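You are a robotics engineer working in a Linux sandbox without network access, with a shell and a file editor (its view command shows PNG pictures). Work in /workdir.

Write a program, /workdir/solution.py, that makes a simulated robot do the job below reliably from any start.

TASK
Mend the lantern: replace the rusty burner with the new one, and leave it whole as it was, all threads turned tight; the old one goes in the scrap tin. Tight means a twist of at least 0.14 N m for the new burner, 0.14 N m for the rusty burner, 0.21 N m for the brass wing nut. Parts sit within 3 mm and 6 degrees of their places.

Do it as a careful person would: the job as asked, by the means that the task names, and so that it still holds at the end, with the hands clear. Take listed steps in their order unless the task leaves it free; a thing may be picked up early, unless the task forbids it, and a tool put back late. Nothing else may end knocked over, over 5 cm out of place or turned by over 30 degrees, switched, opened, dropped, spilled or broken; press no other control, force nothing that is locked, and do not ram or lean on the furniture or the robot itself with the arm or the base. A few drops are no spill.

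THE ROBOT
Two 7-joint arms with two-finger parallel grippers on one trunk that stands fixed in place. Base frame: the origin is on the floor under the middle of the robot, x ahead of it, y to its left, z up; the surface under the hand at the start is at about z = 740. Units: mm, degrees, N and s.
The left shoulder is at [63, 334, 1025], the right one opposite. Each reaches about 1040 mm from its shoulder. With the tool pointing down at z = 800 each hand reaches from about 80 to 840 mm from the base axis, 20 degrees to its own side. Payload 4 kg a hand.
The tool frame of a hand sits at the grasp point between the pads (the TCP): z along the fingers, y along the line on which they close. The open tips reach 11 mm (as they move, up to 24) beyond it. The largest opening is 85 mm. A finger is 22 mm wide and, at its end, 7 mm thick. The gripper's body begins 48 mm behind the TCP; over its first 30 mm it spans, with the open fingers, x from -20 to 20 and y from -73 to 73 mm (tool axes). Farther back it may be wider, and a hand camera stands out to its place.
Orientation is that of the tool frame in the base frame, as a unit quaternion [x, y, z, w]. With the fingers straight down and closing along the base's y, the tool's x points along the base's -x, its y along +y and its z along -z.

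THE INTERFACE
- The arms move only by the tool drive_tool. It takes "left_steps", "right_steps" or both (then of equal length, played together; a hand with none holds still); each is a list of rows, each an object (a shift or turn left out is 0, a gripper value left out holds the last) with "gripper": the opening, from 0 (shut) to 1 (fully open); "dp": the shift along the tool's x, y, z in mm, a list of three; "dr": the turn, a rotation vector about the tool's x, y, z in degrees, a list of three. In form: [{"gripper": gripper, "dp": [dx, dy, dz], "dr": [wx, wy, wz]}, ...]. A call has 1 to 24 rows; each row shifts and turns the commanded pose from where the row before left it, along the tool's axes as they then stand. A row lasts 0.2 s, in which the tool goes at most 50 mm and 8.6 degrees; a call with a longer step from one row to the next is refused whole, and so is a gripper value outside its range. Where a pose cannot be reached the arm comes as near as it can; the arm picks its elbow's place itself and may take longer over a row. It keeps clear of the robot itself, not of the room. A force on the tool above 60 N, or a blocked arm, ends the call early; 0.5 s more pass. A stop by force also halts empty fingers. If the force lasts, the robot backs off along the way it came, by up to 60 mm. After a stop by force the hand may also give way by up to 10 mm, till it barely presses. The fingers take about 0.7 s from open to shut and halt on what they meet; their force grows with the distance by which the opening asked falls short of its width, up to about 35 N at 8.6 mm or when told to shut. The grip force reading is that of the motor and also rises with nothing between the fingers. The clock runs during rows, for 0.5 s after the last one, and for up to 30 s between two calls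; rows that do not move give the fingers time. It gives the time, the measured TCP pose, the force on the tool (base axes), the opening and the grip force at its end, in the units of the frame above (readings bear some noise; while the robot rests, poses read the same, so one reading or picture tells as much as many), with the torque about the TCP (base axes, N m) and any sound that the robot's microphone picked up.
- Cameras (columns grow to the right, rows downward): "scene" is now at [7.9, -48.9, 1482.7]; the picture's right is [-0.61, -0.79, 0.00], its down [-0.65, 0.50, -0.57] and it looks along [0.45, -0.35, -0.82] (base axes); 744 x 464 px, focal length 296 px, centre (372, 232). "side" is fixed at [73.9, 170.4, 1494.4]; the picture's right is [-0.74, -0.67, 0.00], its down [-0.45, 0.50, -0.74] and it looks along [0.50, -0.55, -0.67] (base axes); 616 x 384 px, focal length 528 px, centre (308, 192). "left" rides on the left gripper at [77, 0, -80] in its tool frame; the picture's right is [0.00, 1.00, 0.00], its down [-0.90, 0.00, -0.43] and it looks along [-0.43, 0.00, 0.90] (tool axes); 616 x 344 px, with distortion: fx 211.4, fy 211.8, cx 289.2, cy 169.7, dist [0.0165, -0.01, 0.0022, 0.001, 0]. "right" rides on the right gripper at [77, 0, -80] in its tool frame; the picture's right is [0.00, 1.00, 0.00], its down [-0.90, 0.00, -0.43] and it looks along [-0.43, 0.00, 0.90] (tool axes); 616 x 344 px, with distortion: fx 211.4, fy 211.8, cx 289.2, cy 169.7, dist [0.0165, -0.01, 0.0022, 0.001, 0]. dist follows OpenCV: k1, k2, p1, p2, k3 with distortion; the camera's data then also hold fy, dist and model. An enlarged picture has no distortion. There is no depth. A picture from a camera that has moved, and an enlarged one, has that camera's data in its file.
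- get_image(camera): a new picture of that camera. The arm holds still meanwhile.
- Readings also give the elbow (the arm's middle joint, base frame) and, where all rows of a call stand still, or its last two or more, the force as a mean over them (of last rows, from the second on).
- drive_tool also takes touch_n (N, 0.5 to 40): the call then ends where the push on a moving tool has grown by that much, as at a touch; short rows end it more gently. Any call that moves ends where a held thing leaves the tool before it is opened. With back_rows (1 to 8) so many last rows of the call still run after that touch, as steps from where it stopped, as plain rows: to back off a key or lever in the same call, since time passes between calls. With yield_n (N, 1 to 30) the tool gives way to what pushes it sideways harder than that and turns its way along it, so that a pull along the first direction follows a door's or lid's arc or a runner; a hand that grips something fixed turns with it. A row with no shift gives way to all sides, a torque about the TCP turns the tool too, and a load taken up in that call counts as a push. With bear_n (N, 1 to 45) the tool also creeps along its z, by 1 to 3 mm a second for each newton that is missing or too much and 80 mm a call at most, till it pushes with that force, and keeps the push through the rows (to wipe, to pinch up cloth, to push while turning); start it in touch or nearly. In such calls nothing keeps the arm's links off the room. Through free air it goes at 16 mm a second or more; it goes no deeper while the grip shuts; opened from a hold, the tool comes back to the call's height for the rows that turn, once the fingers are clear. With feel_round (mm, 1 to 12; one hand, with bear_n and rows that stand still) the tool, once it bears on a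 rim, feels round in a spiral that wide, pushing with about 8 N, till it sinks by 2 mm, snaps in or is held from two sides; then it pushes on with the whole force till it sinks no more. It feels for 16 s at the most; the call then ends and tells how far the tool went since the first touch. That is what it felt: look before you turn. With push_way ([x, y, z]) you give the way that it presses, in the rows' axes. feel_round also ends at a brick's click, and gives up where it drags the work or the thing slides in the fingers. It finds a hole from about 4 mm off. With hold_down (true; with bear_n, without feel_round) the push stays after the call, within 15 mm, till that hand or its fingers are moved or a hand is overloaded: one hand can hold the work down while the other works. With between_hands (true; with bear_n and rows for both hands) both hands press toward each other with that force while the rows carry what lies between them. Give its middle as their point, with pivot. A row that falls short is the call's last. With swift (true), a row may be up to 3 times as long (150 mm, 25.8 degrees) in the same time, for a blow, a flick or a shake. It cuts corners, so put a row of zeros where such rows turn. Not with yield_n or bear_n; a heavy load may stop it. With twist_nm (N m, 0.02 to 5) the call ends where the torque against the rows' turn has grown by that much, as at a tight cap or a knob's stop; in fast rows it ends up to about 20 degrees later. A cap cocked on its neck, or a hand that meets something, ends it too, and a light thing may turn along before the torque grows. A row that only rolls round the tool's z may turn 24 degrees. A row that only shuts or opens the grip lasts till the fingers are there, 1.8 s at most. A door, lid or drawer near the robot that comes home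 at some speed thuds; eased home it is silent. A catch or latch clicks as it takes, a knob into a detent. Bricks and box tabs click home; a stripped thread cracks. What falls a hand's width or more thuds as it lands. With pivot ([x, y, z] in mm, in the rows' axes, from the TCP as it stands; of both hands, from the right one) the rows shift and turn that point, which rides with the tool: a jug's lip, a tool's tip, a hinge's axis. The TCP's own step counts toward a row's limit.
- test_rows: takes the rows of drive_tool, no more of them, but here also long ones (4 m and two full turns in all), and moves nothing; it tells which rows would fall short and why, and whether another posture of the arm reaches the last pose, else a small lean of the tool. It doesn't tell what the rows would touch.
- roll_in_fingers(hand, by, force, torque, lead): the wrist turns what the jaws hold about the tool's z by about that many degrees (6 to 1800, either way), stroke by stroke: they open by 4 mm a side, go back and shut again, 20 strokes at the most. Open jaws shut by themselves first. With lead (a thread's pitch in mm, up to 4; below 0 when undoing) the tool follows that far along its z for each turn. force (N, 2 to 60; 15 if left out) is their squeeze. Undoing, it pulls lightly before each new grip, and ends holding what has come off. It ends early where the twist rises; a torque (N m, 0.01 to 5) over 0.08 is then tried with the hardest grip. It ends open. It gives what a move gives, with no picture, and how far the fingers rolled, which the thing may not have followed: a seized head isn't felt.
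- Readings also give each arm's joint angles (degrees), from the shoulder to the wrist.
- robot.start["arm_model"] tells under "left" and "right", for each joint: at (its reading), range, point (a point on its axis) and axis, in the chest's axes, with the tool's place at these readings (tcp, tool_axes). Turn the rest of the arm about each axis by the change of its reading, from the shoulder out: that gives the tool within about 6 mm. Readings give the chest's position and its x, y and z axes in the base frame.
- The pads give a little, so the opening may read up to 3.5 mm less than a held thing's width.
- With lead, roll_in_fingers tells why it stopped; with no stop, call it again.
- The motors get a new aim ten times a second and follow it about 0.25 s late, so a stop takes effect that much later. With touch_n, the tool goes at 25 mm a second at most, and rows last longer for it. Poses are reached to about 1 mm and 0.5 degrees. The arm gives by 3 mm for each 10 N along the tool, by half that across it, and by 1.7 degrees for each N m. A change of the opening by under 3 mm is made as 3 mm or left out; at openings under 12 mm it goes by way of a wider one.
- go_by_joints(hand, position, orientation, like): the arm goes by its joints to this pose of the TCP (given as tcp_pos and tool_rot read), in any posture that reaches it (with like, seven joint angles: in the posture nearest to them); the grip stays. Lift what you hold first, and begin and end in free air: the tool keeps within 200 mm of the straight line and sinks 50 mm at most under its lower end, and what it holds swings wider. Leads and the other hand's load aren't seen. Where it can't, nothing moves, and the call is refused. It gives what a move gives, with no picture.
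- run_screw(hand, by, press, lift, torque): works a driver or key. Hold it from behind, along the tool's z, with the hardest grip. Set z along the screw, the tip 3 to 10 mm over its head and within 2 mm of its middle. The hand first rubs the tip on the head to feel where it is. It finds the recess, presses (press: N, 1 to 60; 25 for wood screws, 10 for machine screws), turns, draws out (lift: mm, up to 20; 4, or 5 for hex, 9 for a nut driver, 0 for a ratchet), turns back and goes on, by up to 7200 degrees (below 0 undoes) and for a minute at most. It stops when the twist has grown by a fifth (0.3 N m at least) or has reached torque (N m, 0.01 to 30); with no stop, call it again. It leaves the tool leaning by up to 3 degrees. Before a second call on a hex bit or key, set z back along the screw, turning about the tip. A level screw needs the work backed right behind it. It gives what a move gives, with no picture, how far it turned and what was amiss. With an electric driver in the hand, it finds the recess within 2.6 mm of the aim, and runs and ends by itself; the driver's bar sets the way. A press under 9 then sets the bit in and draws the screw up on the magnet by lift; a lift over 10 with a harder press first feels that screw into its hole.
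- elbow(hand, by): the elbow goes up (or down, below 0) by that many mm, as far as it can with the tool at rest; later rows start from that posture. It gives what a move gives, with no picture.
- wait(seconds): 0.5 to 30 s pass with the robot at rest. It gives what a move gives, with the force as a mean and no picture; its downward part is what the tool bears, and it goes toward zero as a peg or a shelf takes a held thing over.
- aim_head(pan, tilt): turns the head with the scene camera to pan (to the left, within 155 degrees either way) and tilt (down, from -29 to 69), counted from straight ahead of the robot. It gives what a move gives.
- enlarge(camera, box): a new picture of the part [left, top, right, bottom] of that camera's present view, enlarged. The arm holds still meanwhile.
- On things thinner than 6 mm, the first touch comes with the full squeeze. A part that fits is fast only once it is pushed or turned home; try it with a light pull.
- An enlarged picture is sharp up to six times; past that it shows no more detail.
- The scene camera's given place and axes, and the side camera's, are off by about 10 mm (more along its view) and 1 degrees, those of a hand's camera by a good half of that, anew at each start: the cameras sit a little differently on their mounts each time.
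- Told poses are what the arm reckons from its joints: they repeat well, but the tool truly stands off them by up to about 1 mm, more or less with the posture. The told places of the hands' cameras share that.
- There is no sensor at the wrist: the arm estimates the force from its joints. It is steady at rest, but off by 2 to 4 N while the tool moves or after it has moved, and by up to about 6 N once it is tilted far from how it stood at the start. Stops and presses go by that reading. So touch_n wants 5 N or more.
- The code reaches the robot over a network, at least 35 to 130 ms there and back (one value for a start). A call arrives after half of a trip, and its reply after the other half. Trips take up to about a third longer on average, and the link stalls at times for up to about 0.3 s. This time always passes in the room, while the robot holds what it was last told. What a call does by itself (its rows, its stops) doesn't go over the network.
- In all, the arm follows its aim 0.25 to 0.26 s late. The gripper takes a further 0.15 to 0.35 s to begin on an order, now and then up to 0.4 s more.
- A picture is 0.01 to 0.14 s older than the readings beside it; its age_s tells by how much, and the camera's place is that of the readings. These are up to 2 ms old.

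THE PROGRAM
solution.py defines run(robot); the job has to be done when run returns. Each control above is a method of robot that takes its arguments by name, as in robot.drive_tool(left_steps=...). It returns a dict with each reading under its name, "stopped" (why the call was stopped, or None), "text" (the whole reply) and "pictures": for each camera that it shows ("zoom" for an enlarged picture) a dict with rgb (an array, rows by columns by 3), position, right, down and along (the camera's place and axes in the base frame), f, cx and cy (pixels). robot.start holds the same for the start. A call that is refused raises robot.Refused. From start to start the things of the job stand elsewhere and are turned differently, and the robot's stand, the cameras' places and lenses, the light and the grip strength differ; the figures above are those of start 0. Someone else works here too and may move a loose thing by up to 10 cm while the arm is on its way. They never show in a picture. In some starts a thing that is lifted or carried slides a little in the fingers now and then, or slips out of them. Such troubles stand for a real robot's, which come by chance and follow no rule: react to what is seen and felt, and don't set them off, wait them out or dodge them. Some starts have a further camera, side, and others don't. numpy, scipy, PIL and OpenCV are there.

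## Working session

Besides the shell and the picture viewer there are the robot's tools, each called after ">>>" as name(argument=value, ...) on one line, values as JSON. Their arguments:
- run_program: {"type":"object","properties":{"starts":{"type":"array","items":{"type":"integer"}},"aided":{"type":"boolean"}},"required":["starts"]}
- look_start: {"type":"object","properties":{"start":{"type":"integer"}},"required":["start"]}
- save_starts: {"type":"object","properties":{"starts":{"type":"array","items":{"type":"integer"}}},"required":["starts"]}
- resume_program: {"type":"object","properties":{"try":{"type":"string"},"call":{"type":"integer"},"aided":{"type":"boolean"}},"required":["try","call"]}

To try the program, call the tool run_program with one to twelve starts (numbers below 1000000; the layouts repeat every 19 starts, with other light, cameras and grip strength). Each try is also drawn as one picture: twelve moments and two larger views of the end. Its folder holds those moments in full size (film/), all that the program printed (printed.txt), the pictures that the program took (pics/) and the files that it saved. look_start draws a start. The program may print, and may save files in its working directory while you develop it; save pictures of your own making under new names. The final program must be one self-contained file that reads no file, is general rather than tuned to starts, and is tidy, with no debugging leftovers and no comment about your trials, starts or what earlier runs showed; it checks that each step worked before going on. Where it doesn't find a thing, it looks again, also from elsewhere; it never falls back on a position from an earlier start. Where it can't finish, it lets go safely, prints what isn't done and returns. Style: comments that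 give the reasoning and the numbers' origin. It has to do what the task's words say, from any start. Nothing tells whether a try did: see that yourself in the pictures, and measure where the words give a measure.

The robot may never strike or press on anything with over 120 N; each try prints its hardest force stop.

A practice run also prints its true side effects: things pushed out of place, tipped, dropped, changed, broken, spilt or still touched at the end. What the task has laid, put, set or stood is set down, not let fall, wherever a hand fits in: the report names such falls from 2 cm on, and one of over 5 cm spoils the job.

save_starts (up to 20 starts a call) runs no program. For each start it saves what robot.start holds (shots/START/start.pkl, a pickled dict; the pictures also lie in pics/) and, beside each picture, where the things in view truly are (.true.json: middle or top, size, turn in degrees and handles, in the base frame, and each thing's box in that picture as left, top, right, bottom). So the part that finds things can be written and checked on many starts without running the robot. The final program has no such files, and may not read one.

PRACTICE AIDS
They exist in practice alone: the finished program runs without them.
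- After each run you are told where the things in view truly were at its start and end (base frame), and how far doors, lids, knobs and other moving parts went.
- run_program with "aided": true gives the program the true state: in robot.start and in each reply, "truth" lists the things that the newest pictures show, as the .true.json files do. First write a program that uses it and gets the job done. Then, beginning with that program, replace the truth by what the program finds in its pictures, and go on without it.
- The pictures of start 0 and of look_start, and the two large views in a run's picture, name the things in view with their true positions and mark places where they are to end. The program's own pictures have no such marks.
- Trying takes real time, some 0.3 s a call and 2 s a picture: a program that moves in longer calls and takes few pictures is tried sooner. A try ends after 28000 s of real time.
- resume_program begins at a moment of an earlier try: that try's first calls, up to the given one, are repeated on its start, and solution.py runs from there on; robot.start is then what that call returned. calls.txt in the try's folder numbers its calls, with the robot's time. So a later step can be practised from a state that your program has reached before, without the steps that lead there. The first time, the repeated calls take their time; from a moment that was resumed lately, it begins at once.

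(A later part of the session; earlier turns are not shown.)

```bash
cd /workdir && cat src/c_1shapes.py src/c_2fit.py src/c_3scene.py
```

```text
# ---------------------------------------------------------------- shapes, as the camera sees them

class Solid:
    """A closed surface from a grid of points that wraps round both ways, kept as faces and as edges."""

    def __init__(self, grid, colour):
        self.grid, self.colour = grid, colour
        below, beside = np.roll(grid, -1, 0), np.roll(grid, -1, 1)
        across = np.roll(below, -1, 1)
        normals = np.cross(across - grid, below - beside)
        normals *= np.sign(np.sum(normals * grid)) / (np.linalg.norm(normals, axis=2, keepdims=True) + 1e-12)
        self.faces = np.stack([grid, beside, across, grid, across, below], 2).reshape(-1, 3, 3)
        self.normals = np.repeat(normals.reshape(-1, 3), 2, 0)
        self.edges = np.stack([grid, beside, grid, below], 2).reshape(-1, 2, 3)
        self.sides = np.stack([normals, np.roll(normals, 1, 0), normals, np.roll(normals, 1, 1)], 2).reshape(-1, 2, 3)
        self.sharp = np.sum(self.sides[:, 0] * self.sides[:, 1], axis=1) < math.cos(math.radians(40))

    def moved(self, pose):
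        solid = copy.copy(self)
        solid.grid, solid.faces, solid.edges = (apply(pose, points) for points in (self.grid, self.faces, self.edges))
        solid.normals, solid.sides = (vectors @ pose[:3, :3].T for vectors in (self.normals, self.sides))
        return solid


def lathe(colour, *profile, sides=32):
    """A turned part from a closed outline of (radius, height) pairs."""
    rings = [[(*(max(r, 0.01) * toward(360 * i / sides)), z) for i in range(sides)] for r, z in profile]
    return Solid(np.array(rings), colour)


def slab(colour, corners, thickness):
    """A plate with these corners, lying on its z = 0."""
    corners = np.array(corners, float)
    middle = corners.mean(axis=0) + 0.001 * (corners - corners.mean(axis=0))
    rings = zip((middle, corners, corners, middle), (0, 0, thickness, thickness))
    return Solid(np.array([np.column_stack([ring, np.full(len(ring), z)]) for ring, z in rings]), colour)


def oblong(half_x, half_y):
    return [(half_x, half_y), (-half_x, half_y), (-half_x, -half_y), (half_x, -half_y)]


def posed(solids, pose):
    return [solid.moved(pose) for solid in solids]


def both_ends(*solids):
    return [solid.moved(frame(turn=(0, 0, turn))) for solid in solids for turn in (0, 180)]


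def burner(metal, wick):
    return [lathe(metal, (0, 0), (17.1, 0), (17.1, 14.1), (10.9, 15.4), (10.9, 25.4), (5, 33.7), (0, 33.7)),
            lathe(wick, (0, 33), (3.5, 33), (3.5, 37), (0, 37), sides=16)]


# The outlines were measured in close pictures of the parts, to about 0.2 mm.
AT_POST = frame((60, 0, 0))
POST = lathe("blue", (0, 28), (5.9, 28), (5.9, 140), (7.5, 140), (7.5, 143.7), (0, 143.7), sides=24)
STUD = lathe("steel", (0, 143), (2.55, 143), (2.55, 157), (1.55, 159), (0, 159), sides=16)
HOLE = lathe("hole", (0, 9.5), (2.95, 9.5), (2.95, 9.7), (0, 9.7), sides=16)
RING = lathe("steel", *((11.7, 0) + 2.05 * toward(a) for a in range(0, 360, 36)), sides=24)
GLOBE = [(23, 0), (23, 10), (28, 29), (28, 46), (20.4, 68), (20.4, 81.9)]
WING = slab("brass", [(7, 2), (14.1, 9), (15.1, 14.3), (13.2, 19.3), (8.6, 18.7), (5.5, 9)], 3.1)
SHAPES = {
    "lantern": [lathe("blue", (0, 0), (72, 0), (72, 5.2), (68.5, 5.2), (68.5, 24.4), (50, 37), (20, 41), (0, 41), sides=64),
                lathe("steel", (0, 41), (9, 41), (9, 52), (0, 52)),
                *both_ends(POST.moved(AT_POST), STUD.moved(AT_POST))],
    "hood": [lathe("blue", (0, 0), (24.5, 0), (24.5, 8), (31.1, 8), (31.1, 9.7), (15.6, 24.9), (15.6, 39.6), (19.1, 39.6), (0, 46)),
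             slab("blue", oblong(72.2, 12.05), 1.6).moved(frame((0, 0, 8))),
             *both_ends(HOLE.moved(AT_POST)), RING.moved(frame((0, 0, 59.2), (90, 0, 0)))],
    "globe": [lathe("glass", *GLOBE, *((r - 0.05, z) for r, z in GLOBE[::-1]))],       # its inner wall doesn't show
    "cup": [lathe("steel", (12, 0), (26.6, 0), (27, 9), (27.4, 12), (24.6, 12), (24.5, 1.8), (12, 1.8))],
    "burner": burner("brass", "steel"),
    "rusty": burner("rust", "dark"),
    "nut": [lathe("brass", (2.7, 0), (7.05, 0), (7.05, 8.7), (2.7, 8.7)),
            *both_ends(WING.moved(frame((0, 1.55, 0), (90, 0, 0))))],
    "tin": [Solid(np.array([[(x, y, z) for x, y in oblong(65 - inset, 50 - inset)]
                            for inset, z in ((0, 0), (0, 35), (3, 35), (3, 4))], float), "red"),
            slab("red", oblong(62, 47), 4)],
}


def fingers(opening):
    """The gripper's own fingers and palm in the tool's axes, a little oversize: they hide things from its camera."""
    half, tip = opening / 2 - 0.5, tip_depth(opening)
    sections = [(0.01, half, half + 0.02, tip), (11.8, half, half + 9, tip), (11.8, half, half + 15, tip - 8),
                (11.8, half, half + 16, tip - 24), (15, half, half + 26, tip - 38), (20, 0.6 * half, half + 36, tip - 52),
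                (20, 0.3 * half, 0.6 * half + 48, tip - 75), (0.01, 40, 40.02, tip - 75)]
    finger = Solid(np.array([[(x, inner, z), (x, outer, z), (-x, outer, z), (-x, inner, z)]
                             for x, inner, outer, z in sections]), "dark")
    return [*both_ends(finger), slab("dark", oblong(21, 40), 30).moved(frame((0, 0, -78)))]


# ---------------------------------------------------------------- finding shapes in pictures

# Colours as (log red/green, log blue/green), counted from the bench's wood, which takes out the camera's cast.
TINTS = {"wood": (0, 0), "blue": (-0.45, 0.45), "steel": (-0.19, 0.21), "glass": (-0.17, 0.06),
         "brass": (0.05, -0.45), "rust": (0.2, 0), "red": (0.45, 0.04)}


class View:
    """One picture of a hand's camera, with that hand's pose and opening."""

    def __init__(self, picture, tool, opening):
        self.tool, self.opening = tool, opening
        self.pose = None                  # the camera's: x to the right, y down, z ahead
        self.screens = []                 # solids that hide things
        self.f, self.centre = picture["f"], np.array([picture["cx"], picture["cy"]]) - 0.5
        rgb = cv2.GaussianBlur(picture["rgb"].astype(np.float32), (0, 0), 1.0)
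        self.size = np.array(rgb.shape[1::-1])
        self.tint = np.log((rgb[..., ::2] + 6) / (rgb[..., 1:2] + 6))
        round_about = cv2.GaussianBlur(rgb, (0, 0), 4) + 12
        light = np.linalg.norm(round_about, axis=2, keepdims=True)
        hue = round_about / light
        self.slopes = []
        for axis in (1, 0):               # shadows and wood grain change only the brightness, so that counts less
            slope = np.gradient(rgb, axis=axis)
            self.slopes.append((slope - 0.7 * hue * np.sum(slope * hue, axis=2, keepdims=True)) / light)

    def local(self, points):
        return (points - self.pose[:3, 3]) @ self.pose[:3, :3]

    def project(self, points):
        local = self.local(points)
        return self.centre + self.f * local[..., :2] / np.maximum(local[..., 2:], 1)

    def shows(self, pixels):
        return np.all((pixels >= 4) & (pixels < self.size - 4), axis=-1)

    def coloured(self, colours, wood):
        """The pixels that are nearest to one of these colours."""
        nearest = np.argmin([np.sum((self.tint - wood - tint) ** 2, axis=2) for tint in TINTS.values()], axis=0)
        return np.isin(nearest, [list(TINTS).index(colour) for colour in colours])

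    def unscreened(self, margin, but=()):
        """The pixels at least `margin` pixels clear of the screens, each taken as convex, but for those of some colours."""
        mask = np.zeros(self.size[::-1], np.uint8)
        for solid in self.screens:
            points = solid.grid.reshape(-1, 3)
            points = points[self.local(points)[:, 2] > 10]
            if len(points) and solid.colour not in but:
                cv2.fillConvexPoly(mask, cv2.convexHull(np.int32(self.project(points).round())), 1)
        return cv2.dilate(mask, np.ones((2 * margin + 1,) * 2)) == 0

    def hidden(self, points, solids):
        """Which points lie behind a face: as a mix of its corners they have no share below 0, and over 1 in all."""
        eye = self.pose[:3, 3]
        rays = (points - eye).astype(np.float32)
        rays *= 1 - 0.6 / np.linalg.norm(rays, axis=1, keepdims=True)       # a face does not hide its own edge
        result = np.zeros(len(points), bool)
        for solid in solids:
            if solid.colour not in ("glass", "hole"):
                corners = solid.faces - eye
                corners = corners[(np.sum(corners[:, 0] * solid.normals, axis=1) < 0) & (abs(np.linalg.det(corners)) > 0.1)]
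                shares = rays @ np.linalg.inv(corners).astype(np.float32).transpose(2, 1, 0)
                result |= np.any((shares.min(axis=0) >= 0) & (shares.sum(axis=0) > 1), axis=1)
        return result

    def contour(self, solids, spacing=4.0):
        """Points in sight on the solids' outlines and creases, each with the picture's direction across it."""
        ends = []
        for solid in solids:
            facing = np.einsum("ijk,ik->ij", solid.sides, self.pose[:3, 3] - solid.edges[:, 0]) > 0
            ends.append(solid.edges[(facing[:, 0] != facing[:, 1]) | (solid.sharp & facing[:, 0])])
        ends = np.vstack(ends)
        ends = ends[np.all(self.local(ends)[..., 2] > 15, axis=1) & (np.linalg.norm(ends[:, 1] - ends[:, 0], axis=1) > 0.2)]
        runs = np.diff(self.project(ends), axis=1)[:, 0]
        lengths = np.linalg.norm(runs, axis=1) + 1e-9
        marks, total = np.arange(spacing / 2, lengths.sum(), spacing), np.cumsum(lengths)
        which = np.searchsorted(total, marks)
        share = ((total[which] - marks) / lengths[which])[:, None]
        points = ends[which, 0] * share + ends[which, 1] * (1 - share)
        across = runs[which][:, ::-1] * (1, -1) / lengths[which, None]
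        keep = self.shows(self.project(points))
        keep[keep] = ~self.hidden(points[keep], [*solids, *self.screens])
        return points[keep], across[keep]

    def strength(self, pixels, across):
        """How much of an edge, from 0 to 1, runs through each pixel; 0.02 a pixel is about the faintest real one."""
        x, y = (pixels[..., i].astype(np.float32) for i in (0, 1))
        across = across.astype(np.float32)
        slope = sum(cv2.remap(self.slopes[i], x, y, cv2.INTER_LINEAR) * across[..., i, None] for i in (0, 1))
        slope = np.linalg.norm(slope, axis=-1)
        return slope / (slope + 0.02)

    def misses(self, points, across, reach):
        """How far across each contour point the best edge near it lies, in pixels, and its strength."""
        steps = np.arange(-reach - 1, reach + 1.1, 0.5)
        found = self.strength(self.project(points)[:, None] + steps[:, None] * across[:, None], across[:, None])
        before, here, after = found[:, :-2], found[:, 1:-1], found[:, 2:]
        worth = here * (here > before) * (here >= after) * np.exp(-0.5 * (steps[1:-1] / reach) ** 2)
        best = np.arange(len(points)), worth.argmax(axis=1)
        bend = np.minimum(before[best] + after[best] - 2 * here[best], -1e-6)
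        offset = np.clip((before[best] - after[best]) / (4 * bend), -0.25, 0.25)
        return steps[1:-1][best[1]] + offset, here[best] * (worth[best] > 0)

    def rates(self, points, across, axes):
        """Pixels across the contour for each mm along, and each degree about, the three axes of a pose."""
        local = self.local(points)
        depth = local[:, 2:]
        pull = np.hstack([across, -np.sum(across * local[:, :2], axis=1, keepdims=True) / depth]) * self.f / depth
        pull = pull @ self.pose[:3, :3].T
        return np.hstack([pull @ axes[:3, :3], np.radians(np.cross(points - axes[:3, 3], pull) @ axes[:3, :3])])


def agreement(misses, strengths):
    """From 0 to 1: how much of a contour lies on edges. Bare wood gives about 0.1."""
    return float(np.sum(strengths * np.exp(-0.5 * (misses / 1.2) ** 2)) / (len(misses) + 10))


def solve_step(rates, misses, strengths, reach, spread, so_far):
    """The step that best takes up the misses; strays count little, and `spread` holds the total near 0."""
    prior = 4 / np.maximum(spread, 1e-4) ** 2         # neighbours err together, as if each were good to 2 pixels
    step, weights = np.zeros(len(spread)), strengths ** 2
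    for _ in range(5):
        step = np.linalg.solve((rates.T * weights) @ rates + np.diag(prior), (rates.T * weights) @ misses - prior * so_far)
        weights = strengths ** 2 / (1 + ((misses - rates @ step) / (0.3 * reach + 0.2)) ** 2) ** 2
    return step


def rough_step(view, solids, pose, spread):
    """Tries a grid of shifts and turns, 3 pixels apart, in the three freest ways. Returns the best and its worth."""
    points, across = view.contour(posed(solids, pose))
    if len(points) < 12:
        return np.zeros(6), 0.0
    points, across = (values[::1 + len(values) // 220] for values in (points, across))
    counts = np.minimum(2.5 * spread * np.percentile(abs(view.rates(points, across, pose)), 92, axis=0) // 3, 12)
    counts[np.argsort(counts)[:3]] = 0
    ways = [np.linspace(-2.5, 2.5, int(2 * count + 1)) * (count > 0) for count in counts]
    grid = np.stack(np.meshgrid(*ways), axis=-1).reshape(-1, 6)
    steps = grid * spread
    turns = Rotation.from_rotvec(steps[:, 3:], degrees=True).as_matrix()
    moved = apply(np.linalg.inv(pose), points) @ turns.transpose(0, 2, 1) + steps[:, None, :3]
    worth = view.strength(view.project(apply(pose, moved)), across[None]).mean(axis=1) - 0.003 * np.sum(grid ** 2, axis=1)
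    return steps[worth.argmax()], worth.max()


def align(view, solids, guesses, spread):
    """Fits a pose near one of the guesses, and rates it from 0 to 1.

    `spread` tells how far off a guess may be, along and about its own axes (0: not at all).
    """
    spread = np.array(spread, float)
    (total, _), guess = max(((rough_step(view, solids, guess, spread), guess) for guess in guesses), key=lambda r: r[0][1])
    for reach in (5, 4, 3, 2, 2):
        pose = guess @ frame(total[:3], total[3:])
        points, across = view.contour(posed(solids, pose))
        if len(points) < 12:
            return guess, 0.0
        misses, strengths = view.misses(points, across, reach)
        total = total + solve_step(view.rates(points, across, pose), misses, strengths, reach, spread, total)
    return guess @ frame(total[:3], total[3:]), agreement(misses, strengths)


# ---------------------------------------------------------------- what is where

@dataclass(frozen=True)
class Thread:
    pitch: float              # mm a turn
    run: float                # degrees from its mouth to tight
    low: float                # the wrist's strokes lie between these bearings, counted from the posts' line
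    high: float
    lift: float               # how far the open fingers rise to swing back
    hold: float               # the left hand presses on the tank this far from its middle meanwhile

    def level(self, engaged):
        """How far over the seat the hand works at so many degrees screwed in.

        On a burner it stays at the mouth's height: any lower, its camera would sweep into the studs.
        """
        return self.pitch / 360 * (self.run - np.clip(engaged, 0, self.run) * (self.lift > 0))


@dataclass(frozen=True)
class Part:
    """Sizes in mm, heights from the part's own foot; measured in pictures and by the grip."""
    label: str
    shape: str
    radius: float
    height: float
    grip: float               # the TCP's height when it is gripped from above
    pads: float               # the height at which the pads then bear
    width: float              # what the shut grip reads
    opening: float
    seat: tuple = (0, 0, 0)   # its foot in the lantern's axes: x along the posts, z from the bench
    hover: float = 0.0        # this far over its seat it hangs free
    spot: tuple = (0, 0)      # where it is best parked, from the place of work: no part is then carried over another
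    thread: Thread = None

    @property
    def round(self):
        return self.shape in ("globe", "cup", "burner", "rusty")


@dataclass(frozen=True)
class Fall:
    """How a shape can lie on the bench when it has toppled, and where it is pinched to stand it up."""
    rests: list               # tilt about its x, and roll about its own axis: the sides of its hull that it is steady on
    pinch: float              # from its foot
    width: float              # along its x, there


WING_NUT = Thread(0.8, 2200, -30, 150, 23, 42)   # half turns, so that the fingers come down beside the wings again
BURNER = Thread(2.0, 920, -55, 52, 0, 47)        # farther round, the fingers would meet the posts
PARTS = {
    "near nut": Part("near wing nut", "nut", 16, 20, 26.5, 6, 13.4, 23, (-60, 0, 146), 21, (-165, 30), WING_NUT),
    "far nut": Part("far wing nut", "nut", 16, 20, 26.5, 6, 13.4, 23, (60, 0, 146), 21, (-165, -65), WING_NUT),
    "hood": Part("hood", "hood", 31, 74, 49, 39.6, 36.7, 55, (0, 0, 136), 22, (-140, -480)),
    "globe": Part("globe", "globe", 28, 82, 56, 36, 55.9, 68, (0, 0, 61), 26, (-140, -365)),
    "cup": Part("globe cup", "cup", 27, 13, 24, 7, 53.5, 66, (0, 0, 59), 28, (-110, -260)),
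    "rusty": Part("rusty burner", "rusty", 17, 38, 28, 10, 33.8, 42, (0, 0, 43), 16, (-150, -160), BURNER),
    "new": Part("new burner", "burner", 17, 38, 28, 10, 33.8, 42, (0, 0, 43), 16, (-150, -160), BURNER),
    "lantern": Part("lantern", "lantern", 72, 210, 187, 175.6, 36.7, 62),
    "tin": Part("scrap tin", "tin", 82, 35, 90, 0, 40, 60),                       # only looked at, from this height
}
NUTS = ("near nut", "far nut")
FALLS = {"nut": Fall([(180, 0), (117, 0), (90, 20), (90, -20)], 14.3, 29),
         "burner": Fall([(121, 0), (90, 0)], 7, 34), "rusty": Fall([(121, 0), (90, 0)], 7, 34),
         "hood": Fall([(114, 10), (114, -10)], 39.6, 37), "globe": Fall([(90, 0)], 36, 56), "cup": Fall([(180, 0), (93, 0)], 6, 54)}
STANDING = (0, 0)
TIN_FLOOR = 4.0
SLIDE = 12.0                  # how far a part can slide down between the pads with the grip reading the same


def outline(name):
    """A thing as upright cylinders: x, y, radius and top, in its own axes."""
    if name == "lantern":
        return [(0, 0, 72, 30), (0, 0, 55, 40), (60, 0, 8, 159), (-60, 0, 8, 159)]
    if name == "hood":
        return [(0, 0, 31, 26), (0, 0, 19, 41), (0, 0, 15, 74)] + [(x, 0, 16, 10) for x in (-60, -40, 40, 60)]
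    if name == "tin":
        return [(x, y, 24, 35) for x in (-48, -16, 16, 48) for y in (-33, 0, 33)]
    return [(0, 0, PARTS[name].radius, PARTS[name].height)]


def placed(cylinders, pose):
    cylinders = np.array(cylinders, float)
    tops = apply(pose, cylinders[:, [0, 1, 3]])
    return np.column_stack([tops[:, :2], cylinders[:, 2], tops[:, 2]])


def corners(name):
    """Points all over a thing, in its own axes."""
    return np.unique(np.vstack([solid.grid.reshape(-1, 3) for solid in SHAPES[PARTS[name].shape]]).round(1), axis=0)


def lying(name, tilt, roll):
    """A thing's pose over the middle of the patch of bench that it covers."""
    turn = frame(turn=(tilt, 0, 0)) @ frame(turn=(0, 0, roll))
    points = apply(turn, corners(name))
    low, high = points.min(axis=0), points.max(axis=0)
    return shifted(turn, *-(low + high)[:2] / 2, -low[2])


def gaps(points, cylinders):
    """Level and upright gaps between each point and each cylinder."""
    level = np.hypot(points[:, None, 0] - cylinders[:, 0], points[:, None, 1] - cylinders[:, 1]) - cylinders[:, 2]
    return level, points[:, None, 2] - cylinders[:, 3]


class Scene:
    """The two hands, and where each thing is believed to be: on the bench, on the lantern or in the right hand."""

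    def __init__(self, robot):
        link = Link(robot)
        self.left, self.right = Hand(link, "left"), Hand(link, "right")
        self.at = {}                      # poses on the bench
        self.fitted = {name: frame(PARTS[name].seat) for name in (*NUTS, "hood", "globe", "cup", "rusty")}
        self.load, self.in_hand = None, None          # the part in the right hand, and its pose in the tool's axes
        self.hold = None                  # the left hand's pose while it holds the lantern down

    @property
    def posts(self):
        return heading_of(self.at["lantern"])

    @property
    def sag(self):
        """How far the load may hang below where it is believed to be. A narrower grip has caught it again higher up."""
        part = PARTS[self.load]
        return SLIDE + (part.height - part.pads) * (part.width - self.right.width > 2.5)

    def pose_of(self, name):
        if name == self.load:
            return self.right.pose @ self.in_hand
        return self.pose_of("lantern") @ self.fitted[name] if name in self.fitted else self.at[name]

    def seat_of(self, name):
        return self.at["lantern"] @ frame(PARTS[name].seat)

    def in_tin(self, points, margin=0.0):
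        local = apply(np.linalg.inv(self.at["tin"]), points)
        return np.all(abs(local[..., :2]) < np.add((62, 47), margin), axis=-1)

    def floors(self, points):
        """How far over these points of the bench a fallen part may rest: in the tin, on the tank, on the hood's strap."""
        low = TIN_FLOOR * self.in_tin(points) if "tin" in self.at else np.zeros(points.shape[:-1])
        if "lantern" not in self.at:
            return [low]
        radius = np.linalg.norm(points - self.at["lantern"][:3, 3], axis=-1)
        low = low + np.interp(radius, [20, 50, 68, 72], [41, 37, 24, 0])
        return [low, np.where(radius < 80, 146, low)] if "globe" in self.fitted else [low]

    def forget(self, name):
        self.at.pop(name, None)
        self.fitted.pop(name, None)

    def members(self, name):
        """What counts as the thing in a picture. The hood and the nuts hide the lantern's posts and stand in for them."""
        return [name] + [other for other in ("hood", *NUTS) if name == "lantern" and other in self.fitted]

    def shape_of(self, name):
        return SHAPES[PARTS[name].shape] + [solid for other in self.members(name)[1:]
                                            for solid in posed(SHAPES[PARTS[other].shape], self.fitted[other])]

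    def solids(self, but):
        """All that may hide the thing named from the right hand's camera, except that hand itself."""
        names = {*self.at, self.load} - {None}
        names = (names | set(self.fitted) if "lantern" in names else names) - set(self.members(but))
        forearm = lathe("dark", (0, -450), (70, -450), (70, -75), (0, -75), sides=12)
        return posed([*fingers(self.left.width), forearm], self.left.pose) \
            + [solid for name in sorted(names) for solid in posed(SHAPES[PARTS[name].shape], self.pose_of(name))]

    def leeway(self, points, but=None):
        """How near these points come to any known thing."""
        return np.min(np.maximum(*gaps(points, self.obstacles(but))), initial=99)

    def obstacles(self, but=None):
        names = [name for name in self.at if name != but]
        if "lantern" in names:
            names += [name for name in self.fitted if name != but]
        found = [placed(outline(name), self.pose_of(name)) for name in names]
        if self.hold is not None:         # the upper side of the leaning left hand, from its tips to its wrist
            found.append(placed([(-11, 0, 12, 14), (-14, 0, 22, -12), (-16, 0, 35, -36), (-54, 0, 45, -85),
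                                 (-54, 0, 55, -125), (-55, 0, 55, -200), (-70, 0, 70, -300)], self.hold))
        return np.vstack(found) if found else np.zeros((0, 4))
```

```bash
cd /workdir && cat src/c_4eye.py dev/log.py
```

```text
# ---------------------------------------------------------------- the eye

# The patch that each shape makes on the bench: its colours, radius and height.
PATCHES = {"lantern": (["blue"], 62, 30), "hood": (["blue"], 27, 15), "tin": (["red"], 48, 20),
           "globe": (["glass", "steel"], 24, 35), "cup": (["glass", "steel"], 24, 6),
           "burner": (["brass"], 15, 15), "rusty": (["rust"], 15, 15), "nut": (["brass"], 8, 9)}
# An outline in its true place rates 0.45 or more and 0.3 at most beside it, so 0.35 tells which; but for these.
LEAST = {"globe": 0.29, "cup": 0.31, "lantern": 0.42}
CELL = 3.0                    # the map of the bench covers all that the right arm can reach
MAP = np.stack(np.meshgrid(np.arange(100, 1000, CELL), np.arange(-900, 400, CELL), BENCH, indexing="ij"), -1)[:, :, 0]


def camera_pose(picture):
    pose = frame(picture["position"])
    pose[:3, :3] = Rotation.from_matrix(np.column_stack([picture[key] for key in ("right", "down", "along")])).as_matrix()
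    return pose


def disc(radius):
    return cv2.getStructuringElement(cv2.MORPH_ELLIPSE, (2 * round(radius / CELL) + 1,) * 2)


def within(values, radius):
    """For each cell of the map, the sum of the values within a radius."""
    return cv2.filter2D(values.astype(np.float32), -1, disc(radius).astype(np.float32))


def clearance(cells):
    """For each cell of the map, how far it is to the nearest one that isn't among these."""
    return CELL * ndimage.distance_transform_edt(np.pad(cells, 1))[1:-1, 1:-1]


def mapped(view, mask, height=0.0):
    """A picture's mask on the map: what each cell shows at that height."""
    cells = MAP + np.multiply.outer(height, UP)
    pixels = view.project(cells)
    columns, rows = np.int32(pixels.round().clip(0, view.size - 1)).transpose(2, 0, 1)
    return mask[rows, columns] & view.shows(pixels) & (view.local(cells)[..., 2] > 30)


def all_ways(name, pose, span=90):
    """The pose at headings up to `span` either way; the lantern, the hood, the nuts and the tin repeat by half turns."""
    return [spun(pose, turn) for turn in ([0] if PARTS[name].round else range(-span, span + 1, 6 if name in NUTS else 15))]


class Eye:
    """The right hand's camera. It sees a held part and its seat from one place, so its errors cancel."""

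    def __init__(self, scene):
        self.scene, self.hand = scene, scene.right
        self.lens = self.hand.link.robot.start["pictures"]["right"]
        self.told = between(self.hand.pose, camera_pose(self.lens))
        self.mount = self.told            # the camera's pose in the tool's axes
        self.wood = np.zeros(2)           # the bench's tint
        self.bare = self.clear = None     # maps: where bare bench shows, and how far round each cell

    def look(self, solids=(), margin=6.0):
        """An enlarged picture of the place of these solids, or of all that is in sight."""
        size = np.array(self.lens["rgb"].shape[1::-1])
        low, high = np.zeros(2), size
        if solids:
            local = apply(np.linalg.inv(self.hand.pose @ self.mount), np.vstack([s.grid.reshape(-1, 3) for s in solids]))
            depth = np.maximum(local[:, 2:], 20)
            pixels = self.lens["f"] * local[:, :2] / depth + (self.lens["cx"], self.lens["cy"])
            slack = 5 + self.lens["f"] * margin / depth
            low, high = np.clip((pixels - slack).min(axis=0), 0, size - 20), np.clip((pixels + slack).max(axis=0), 20, size)
        picture = self.hand.link.call("enlarge", camera="right", box=[int(v) for v in (*low, *high)])["pictures"]["zoom"]
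        tool = camera_pose(picture) @ np.linalg.inv(self.told)      # the camera's axes are told more finely than the
        tool[:3, 3] = self.hand.pose[:3, 3]                         # tool's, but the moves go by the tool's position
        return View(picture, tool, self.hand.width)

    def ready(self, views, name):
        """Brings pictures up to date with the camera's mount and with the known things that may hide the one named."""
        screens = self.scene.solids(but=name)
        for view in views:
            view.pose, view.screens = view.tool @ self.mount, screens + posed(fingers(view.opening), view.tool)
        return views

    # ------------------------------------------------------------ the bench as a whole

    def map_bench(self, views):
        """Bare bench is what shows as wood in any picture. A cell that no picture shows is like the nearest shown one."""
        self.ready(views, None)
        middle = MAP[(abs(MAP[..., 0] - 520) < 200) & (abs(MAP[..., 1] + 250) < 400)]
        tints = [view.tint[tuple(np.int32(pixels[view.shows(pixels)]).T[::-1])]
                 for view in views for pixels in [view.project(middle)]]
        self.wood = np.median(np.vstack(tints), axis=0)
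        bare = np.any([mapped(view, np.linalg.norm(view.tint - self.wood, axis=2) < 0.085) for view in views], axis=0)
        shown = bare | np.any([mapped(view, view.unscreened(8)) for view in views], axis=0)
        bare = bare[tuple(ndimage.distance_transform_edt(~shown, return_distances=False, return_indices=True))]
        self.bare = cv2.morphologyEx(np.uint8(bare), cv2.MORPH_CLOSE, disc(9))      # shuts the joints between the planks
        broad = CELL * ndimage.distance_transform_edt(clearance(self.bare) < 90) <= 90      # drops wood-coloured floor
        self.clear = clearance(broad)

    def room(self, points):
        """How far the bench is bare round each point, the job's own things aside."""
        cells = np.clip(np.round((points[..., :2] - MAP[0, 0, :2]) / CELL), 0, np.array(MAP.shape[:2]) - 1)
        return self.clear[tuple(cells.astype(int).T)]

    def lone(self, pose):
        """Whether a place is on free bench, or is at least a small island in it: not among other people's things."""
        ring = pose[:2, 3] + 55 * np.array([toward(angle) for angle in range(0, 360, 30)])
        return self.room(pose[:2, 3]) > 15 or self.room(ring).min() > 0

    def shun(self, point):
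        """Marks a place where something unseen was in the way."""
        self.clear = np.minimum(self.clear, np.linalg.norm(MAP[..., :2] - point, axis=2))

    def likeness(self, views, shape, floor):
        """A map of how much the pictures show of the shape's colour and size on this floor, with bench round it."""
        colours, radius, height = PATCHES[shape]
        seen = hits = 0
        for view in views:                # a part can also lie on the blue lantern or in the red tin
            hit = view.coloured(colours, self.wood) & view.unscreened(2, but={"blue", "red"} - set(colours))
            seen = seen + mapped(view, hit | view.unscreened(2), floor + height)
            hits = hits + mapped(view, hit, floor + height)

        def ring(values, inner, outer):
            return within(values, outer) - within(values, inner)

        worth = within(hits, radius) / (within(seen, radius) + 0.3 * disc(radius).sum())
        worth -= ring(hits, 1.5 * radius, 2.5 * radius) / (ring(seen, 1.5 * radius, 2.5 * radius) + 1)
        return worth * (2 * ring(self.bare, radius + 15, radius + 45) > ring(np.ones_like(self.bare), radius + 15, radius + 45))

    def candidates(self, views, name):
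        """Rough poses at which a thing may stand, the likeliest first. From afar only large things show an outline."""
        shape, floors = PARTS[name].shape, self.scene.floors(MAP)
        worth = np.array([self.likeness(self.ready(views, name), shape, floor) for floor in floors])
        for _ in range(3):
            best = np.unravel_index(worth.argmax(), worth.shape)
            if worth[best] < 0.2:
                return
            place = MAP[best[1:]]
            worth[:, np.linalg.norm(MAP - place, axis=2) < 2 * PATCHES[shape][1] + 20] = 0
            pose = upright(place, z=BENCH + floors[best[0]][best[1:]])
            if name in ("lantern", "tin"):
                fits = [align(view, self.scene.shape_of(name), all_ways(name, upright(place)), (12, 12, 0, 0, 0, 3))
                        for view in views if view.shows(view.project(place))]
                pose = max(fits, key=lambda fit: fit[1], default=[pose])[0]
            yield pose

    def calibrate(self, views):
        """Fits the lantern's pose and the camera's mount together. Tells whether all pictures then agree.

        The mount is told only to about 5 mm and half a degree. Its error turns with the wrist and the lantern
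        doesn't, which tells the two apart.
        """
        solids, lantern = self.scene.shape_of("lantern"), self.scene.at["lantern"]
        for leeway in (12, 7):            # each picture alone sees the lantern shifted by the mount's error
            fits = [between(lantern, align(view, solids, [lantern], (leeway, leeway, 0, 0, 0, 2))[0])
                    for view in self.ready(views, "lantern")]
            shifts = [lantern[:3, :3] @ fit[:3, 3] @ view.pose[:3, :3] for fit, view in zip(fits, views)]
            lantern = lantern @ frame(np.mean([fit[:3, 3] for fit in fits], axis=0), np.mean([turn_of(f) for f in fits], axis=0))
            self.mount = self.mount @ frame(-np.mean(shifts, axis=0))
        spread, total = np.array([50, 50, 0, 0, 0, 20, 4, 4, 4, 0.3, 0.3, 0.3]), np.zeros(12)
        total[6:9] = between(self.told, self.mount)[:3, 3]
        for reach in (10, 8, 8, 6, 6, 4, 4, 3, 3, 2, 2, 2):
            rates, found = [], []
            for view in self.ready(views, "lantern"):
                points, across = view.contour(posed(solids, lantern))
                if len(points) < 12:
                    return False
                rates.append(np.hstack([view.rates(points, across, lantern), -view.rates(points, across, view.pose)]))
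                found.append(view.misses(points, across, reach))
            step = solve_step(np.vstack(rates), *np.hstack(found), reach, spread, total)
            total += step
            lantern, self.mount = lantern @ frame(step[:3], step[3:6]), self.mount @ frame(step[6:9], step[9:])
        self.scene.at["lantern"] = lantern
        if min(agreement(*pair) for pair in found) < 0.4:
            self.mount = self.told
            return False
        return True

    # ------------------------------------------------------------ one thing from close by

    def fit(self, name, solids, guesses, spread, view=None, least=None):
        """The pose of the solids near one of the guesses, or None if they aren't there."""
        view = view or self.look(posed(solids, guesses[len(guesses) // 2]), 4 + 2.5 * spread[0] + 3 * (len(guesses) > 1))
        pose, rating = align(*self.ready([view], name), solids, guesses, spread)
        return pose if rating > (least or LEAST.get(name, 0.35)) else None

    def on_bench(self, name, rough=False):
        """Measures a thing that stands on the bench. Tells whether it is there."""
        pose, part = self.scene.at[name], PARTS[name]
        guesses = all_ways(name, pose, 90 if rough or name in NUTS else 15)
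        leeway = 6 if rough else 3
        pose = self.fit(name, self.scene.shape_of(name), guesses, (leeway, leeway, 0, 0, 0, 0 if part.round else 3))
        if pose is not None:
            self.scene.at[name] = pose
        return pose is not None

    def at_rest(self, name, place):
        """The place and the rest of a thing that stands or lies at about this place, in a list that is else empty."""
        part, shape = PARTS[name], self.scene.shape_of(name)
        rests = FALLS[part.shape].rests if part.shape in FALLS else []
        view = self.ready([self.look(posed(shape, place), 20 + part.height / 3 * bool(rests))], name)[0]
        pose, rating = align(view, shape, all_ways(name, place), (6, 6, 0, 0, 0, 0 if part.round else 3))
        fits = [(rating + 0.03, pose, STANDING)]        # in doubt it stands
        for rest in rests:
            guesses = [spun(place, turn) for turn in range(0, 360, 10)]
            pose, rating = align(view, posed(shape, lying(name, *rest)), guesses, (6, 6, 0, 0, 0, 3))
            fits.append((rating, pose, rest))
        rating, pose, rest = max(fits, key=lambda fit: fit[0])
        return [(pose, rest)] if rating > LEAST.get(name, 0.35) + 0.03 else []

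    def on_lantern(self, name):
        """Measures a part that sits on the lantern. Tells whether it is there."""
        scene, part = self.scene, PARTS[name]
        seat = scene.seat_of(name)
        spread = (1.2, 1.2, 2.5 if part.thread else 0, 0, 0, 0 if part.round else 3)
        pose = self.fit(name, SHAPES[part.shape], all_ways(name, seat) if part.shape == "nut" else [seat], spread)
        if pose is not None:
            scene.fitted[name] = between(scene.at["lantern"], pose)
        return pose is not None

    def seat(self, name):
        """Where a held part has to go, measured from where the hand now is: the arm's error differs with its posture."""
        scene = self.scene
        lantern = self.fit("lantern", scene.shape_of("lantern"), [scene.at["lantern"]], (1, 1, 0, 0, 0, 0.2))
        if lantern is not None:
            scene.at["lantern"] = lantern
        seat = scene.seat_of(name)
        if name == "globe":               # the cup has 1 mm of play, and the hood wants the globe in the middle
            seat[:2, 3] = (seat[:2, 3] + scene.pose_of("cup")[:2, 3]) / 2
        elif name in NUTS:
            stud = posed([STUD], frame((0, 0, -PARTS[name].seat[2])))
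            stud = self.fit("lantern", stud, [seat], (0.6, 0.6, 0, 0, 0, 0), least=0.31)
            seat = seat if stud is None else stud
        return seat

    def in_hand(self):
        """Measures the held part, which can slide between the pads and swing about them. Tells whether it is seen."""
        scene, name = self.scene, self.scene.load
        part = PARTS[name]
        pads = frame((0, 0, part.pads))
        solids, believed = posed(SHAPES[part.shape], np.linalg.inv(pads)), self.hand.pose @ scene.in_hand @ pads
        view = self.look(posed(solids, believed) + posed(solids, shifted(believed, dz=-SLIDE)), 7)
        guesses = [shifted(view.tool @ scene.in_hand @ pads, dz=-slide) @ frame((0, y, 0))
                   for slide in (0, SLIDE / 2, SLIDE) for y in (0, -0.7, 0.7)]
        turns = {"hood": (4, 1.5, 1), "nut": (0, 0.3, 8)}.get(part.shape, (0.3, 0.3, 0))
        pose = self.fit(name, solids, guesses, (0.8, 0.4, 2.5, *turns), view)
        if pose is not None:
            scene.in_hand = between(view.tool, pose) @ np.linalg.inv(pads)
        return pose is not None

    def cup_rises(self, height):
        """Whether the cup is seen about this high over its seat, rather than on it."""
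        cup = self.scene.pose_of("cup")
        view = self.ready([self.look(posed(SHAPES["cup"], shifted(cup, dz=height / 2)), 10)], "cup")[0]
        low, high = (align(view, SHAPES["cup"], [shifted(cup, dz=z)], (0.7, 0.7, z / 7, 0, 0, 0))[1] for z in (0, height))
        return high > low


import pickle, traceback, sys
LOG = open('log.txt', 'w')
SHOTS = []
_count = [0]
_call = Link.call
JOB = [None]
_truth = [[]]
_TN = {"nut": "wing nut", "hood": "lantern hood", "globe": "glass globe", "cup": "globe cup", "rusty": "rusty burner",
       "burner": "new burner", "lantern": "lantern tank", "tin": "scrap tin"}
_SKIP = ("persist", "_trouble", 'play', 'move', 'rise', 'roll', 'move_part', 'run', '_run', '<module>', '<lambda>', '<genexpr>', '_logged', '_fit', 'look', 'fit')


def _f(v, n=1):
    return ' '.join('%.*f' % (n, x) for x in v)


def _where(depth=3):
    f = sys._getframe(1)
    where = []
    while f is not None:
        if f.f_code.co_name not in _SKIP and 'self' in f.f_locals:
            where.append(f.f_code.co_name)
        f = f.f_back
    return '/'.join(reversed(where[:depth]))


def _state(job):
    more = {k: copy.deepcopy(getattr(job, k)) for k in ('home', 'held_at', 'engaged', 'work') if hasattr(job, k)}
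    more.update({'eye.' + k: getattr(job.eye, k) for k in ('told', 'wood', 'bare', 'clear')})
    more['eye.lens'] = {k: v for k, v in job.eye.lens.items() if k != 'rgb'}
    more['size'] = job.eye.lens['rgb'].shape
    return dict(at={a: b.copy() for a, b in job.at.items() if b is not None}, fitted={a: b.copy() for a, b in job.fitted.items()},
                load=job.load, in_hand=job.in_hand, hold=job.hold, mount=job.eye.mount, more=more)


_rng, _drops = [None], []


def _drop(self, name, k):
    """Practice only: lets the load fall at a random row."""
    job = JOB[0]
    rows = k.get('right_steps')
    if not (INJECT and job and rows and job.load and job.right.holding) or any('gripper' in r for r in rows) or 'bear_n' in k:
        return None
    if _rng[0] is None:
        _rng[0] = np.random.default_rng(int(self.robot.start['pictures']['right']['rgb'].sum()) + SEED)
    p, odds = job.right.aim, []
    for r in rows:
        p = p @ frame(r.get('dp', (0, 0, 0)), r.get('dr', (0, 0, 0)))
        near = 'lantern' in job.at and WEIGHT.get('from', 6) < apart(p, job.at['lantern']) < 130
        odds.append(INJECT * WEIGHT.get(PARTS[job.load].shape, 1) * (WEIGHT.get('near', 1) if near else 1) * (_drops.count(job.load) < 2))
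    hits = np.flatnonzero(_rng[0].random(len(rows)) < odds)
    if not len(hits) or 'tend' in _where(9):
        return None
    i = int(hits[0])
    _drops.append(job.load)
    rows = copy.deepcopy(rows[:i + 1])
    rows[max(0, i - 2)]['gripper'] = min(1, (job.right.width + 9) / 85)
    _call(self, name, **dict(k, right_steps=rows))
    reply = _call(self, name, right_steps=[{'gripper': 0.0}])
    _count[0] += 1
    reply['stopped'] = 'the held thing left the tool'
    print('DROP', _count[0] + 1, job.load, _where(4), _f(reply['right_tcp_pos'], 0))
    return reply


def _logged(self, name, **k):
    reply = _drop(self, name, k) or _call(self, name, **k)
    _count[0] += 1
    where = _where()
    o, job = self.last, JOB[0]
    truth = [t for t in reply.get('truth', []) if 'centre' in t]
    if name in ('enlarge', 'get_image'):
        _truth[0] = reply.get('truth', [])
        pic = list(reply['pictures'].values())[0]
        SHOTS.append(dict(call=_count[0], where=where, args=k, cam={a: b for a, b in pic.items() if a != 'rgb'}, truth=reply.get('truth'),
                          last={a: b for a, b in o.items() if a.startswith(('left', 'right', 't')) and a not in ('text', 'truth')}, fits=[], **_state(job)))
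        LOG.write('%d %s PIC\n' % (_count[0], where))
        return reply
    h = 'left' if 'left_steps' in k or k.get('hand') == 'left' else 'right'
    T = frame(o[h + '_tcp_pos'], Rotation.from_quat(o[h + '_tool_rot']).as_rotvec(degrees=True))
    near = sorted(truth, key=lambda t: length(np.subtract(t['centre'], T[:3, 3] - (0, 0, 25))))[:1] + [t for t in truth if 'tank' in t['name']]
    extra = [l[:100] for l in reply['text'].split('\n') if l and not l.startswith(('left', 'right', 'chest', 'head', 't:'))]
    LOG.write('%d t%.0f %s %s%s [%s] b%.0f F[%s] Tz%.2f w%.1f J%.0f,%.0f,%.0f,%.0f e%s L%.0f %s %s\n' % (
        _count[0], o['t'], where, h[0].upper(), len(k.get(h + '_steps', [])) or name, _f(T[:3, 3]), heading_of(T), _f(o[h + '_wrist_force'], 0), o[h + '_wrist_torque'][2],
        o[h + '_width'], o[h + '_joint angles'][2], *o[h + '_joint angles'][4:], '%.0f,%.0f' % tuple(o[h + '_elbow'][1:]), o['left_wrist_force'][2],
        ' '.join('|%s %s y%g t%g' % (t['name'].split()[-1], _f(t['centre'], 0), t['yaw'], t['tilt']) for t in near), extra or ''))
    return reply


Link.call = _logged
_init = Job.__init__


def _init_logged(self, robot):
    _init(self, robot)
    JOB[0] = self


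Job.__init__ = _init_logged
_align = align


def align(view, solids, guesses, spread):
    pose, rating = _align(view, solids, guesses, spread)
    f = sys._getframe(1)
    name = next((g.f_locals['name'] for g in (f, f.f_back) if isinstance(g.f_locals.get('name'), str)), None)
    c = [t for t in _truth[0] if name and _TN[PARTS[name].shape] in t['name']]
    c.sort(key=lambda t: length(np.subtract(t.get('centre', t.get('top'))[:2], pose[:2, 3])))
    e = ''
    if c:
        t = c[0]
        e = 'err %s h%.1f (t%g z%g)' % (_f(pose[:2, 3] - t.get('centre', t.get('top'))[:2]), wrap(heading_of(pose) - t['yaw'], 180), t.get('tilt', 0), t.get('foot_top_z', [0])[0])
    d = between(guesses[len(guesses) // 2], pose)
    LOG.write('   # fit %s %s r%.2f at [%s] d[%s | %s] %s\n' % (_where(2), name, rating, _f(pose[:3, 3]), _f(d[:3, 3]), _f(turn_of(d)), e))
    if SHOTS: SHOTS[-1]['fits'].append((name, pose, rating, _where(1), guesses, spread))
    return pose, rating


def _trouble(self, *a):
    Exception.__init__(self, *a)
    LOG.write('   # TROUBLE %s: %s\n' % (_where(), a))
    print('!', _count[0], a[0])


Stuck.__init__ = _trouble
_run = run


def run(robot):
    try:
        _run(robot)
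    except Exception as e:
        LOG.write(traceback.format_exc())
        print('EXC', repr(e)[:200], 'at call', _count[0])
    finally:
        if JOB[0]: LOG.write('mount %s %s\n' % (_f(between(JOB[0].eye.told, JOB[0].eye.mount)[:3, 3]), _f(turn_of(between(JOB[0].eye.told, JOB[0].eye.mount)), 2)))
        LOG.close()
        pickle.dump(SHOTS, open('shots.pkl', 'wb'))
```

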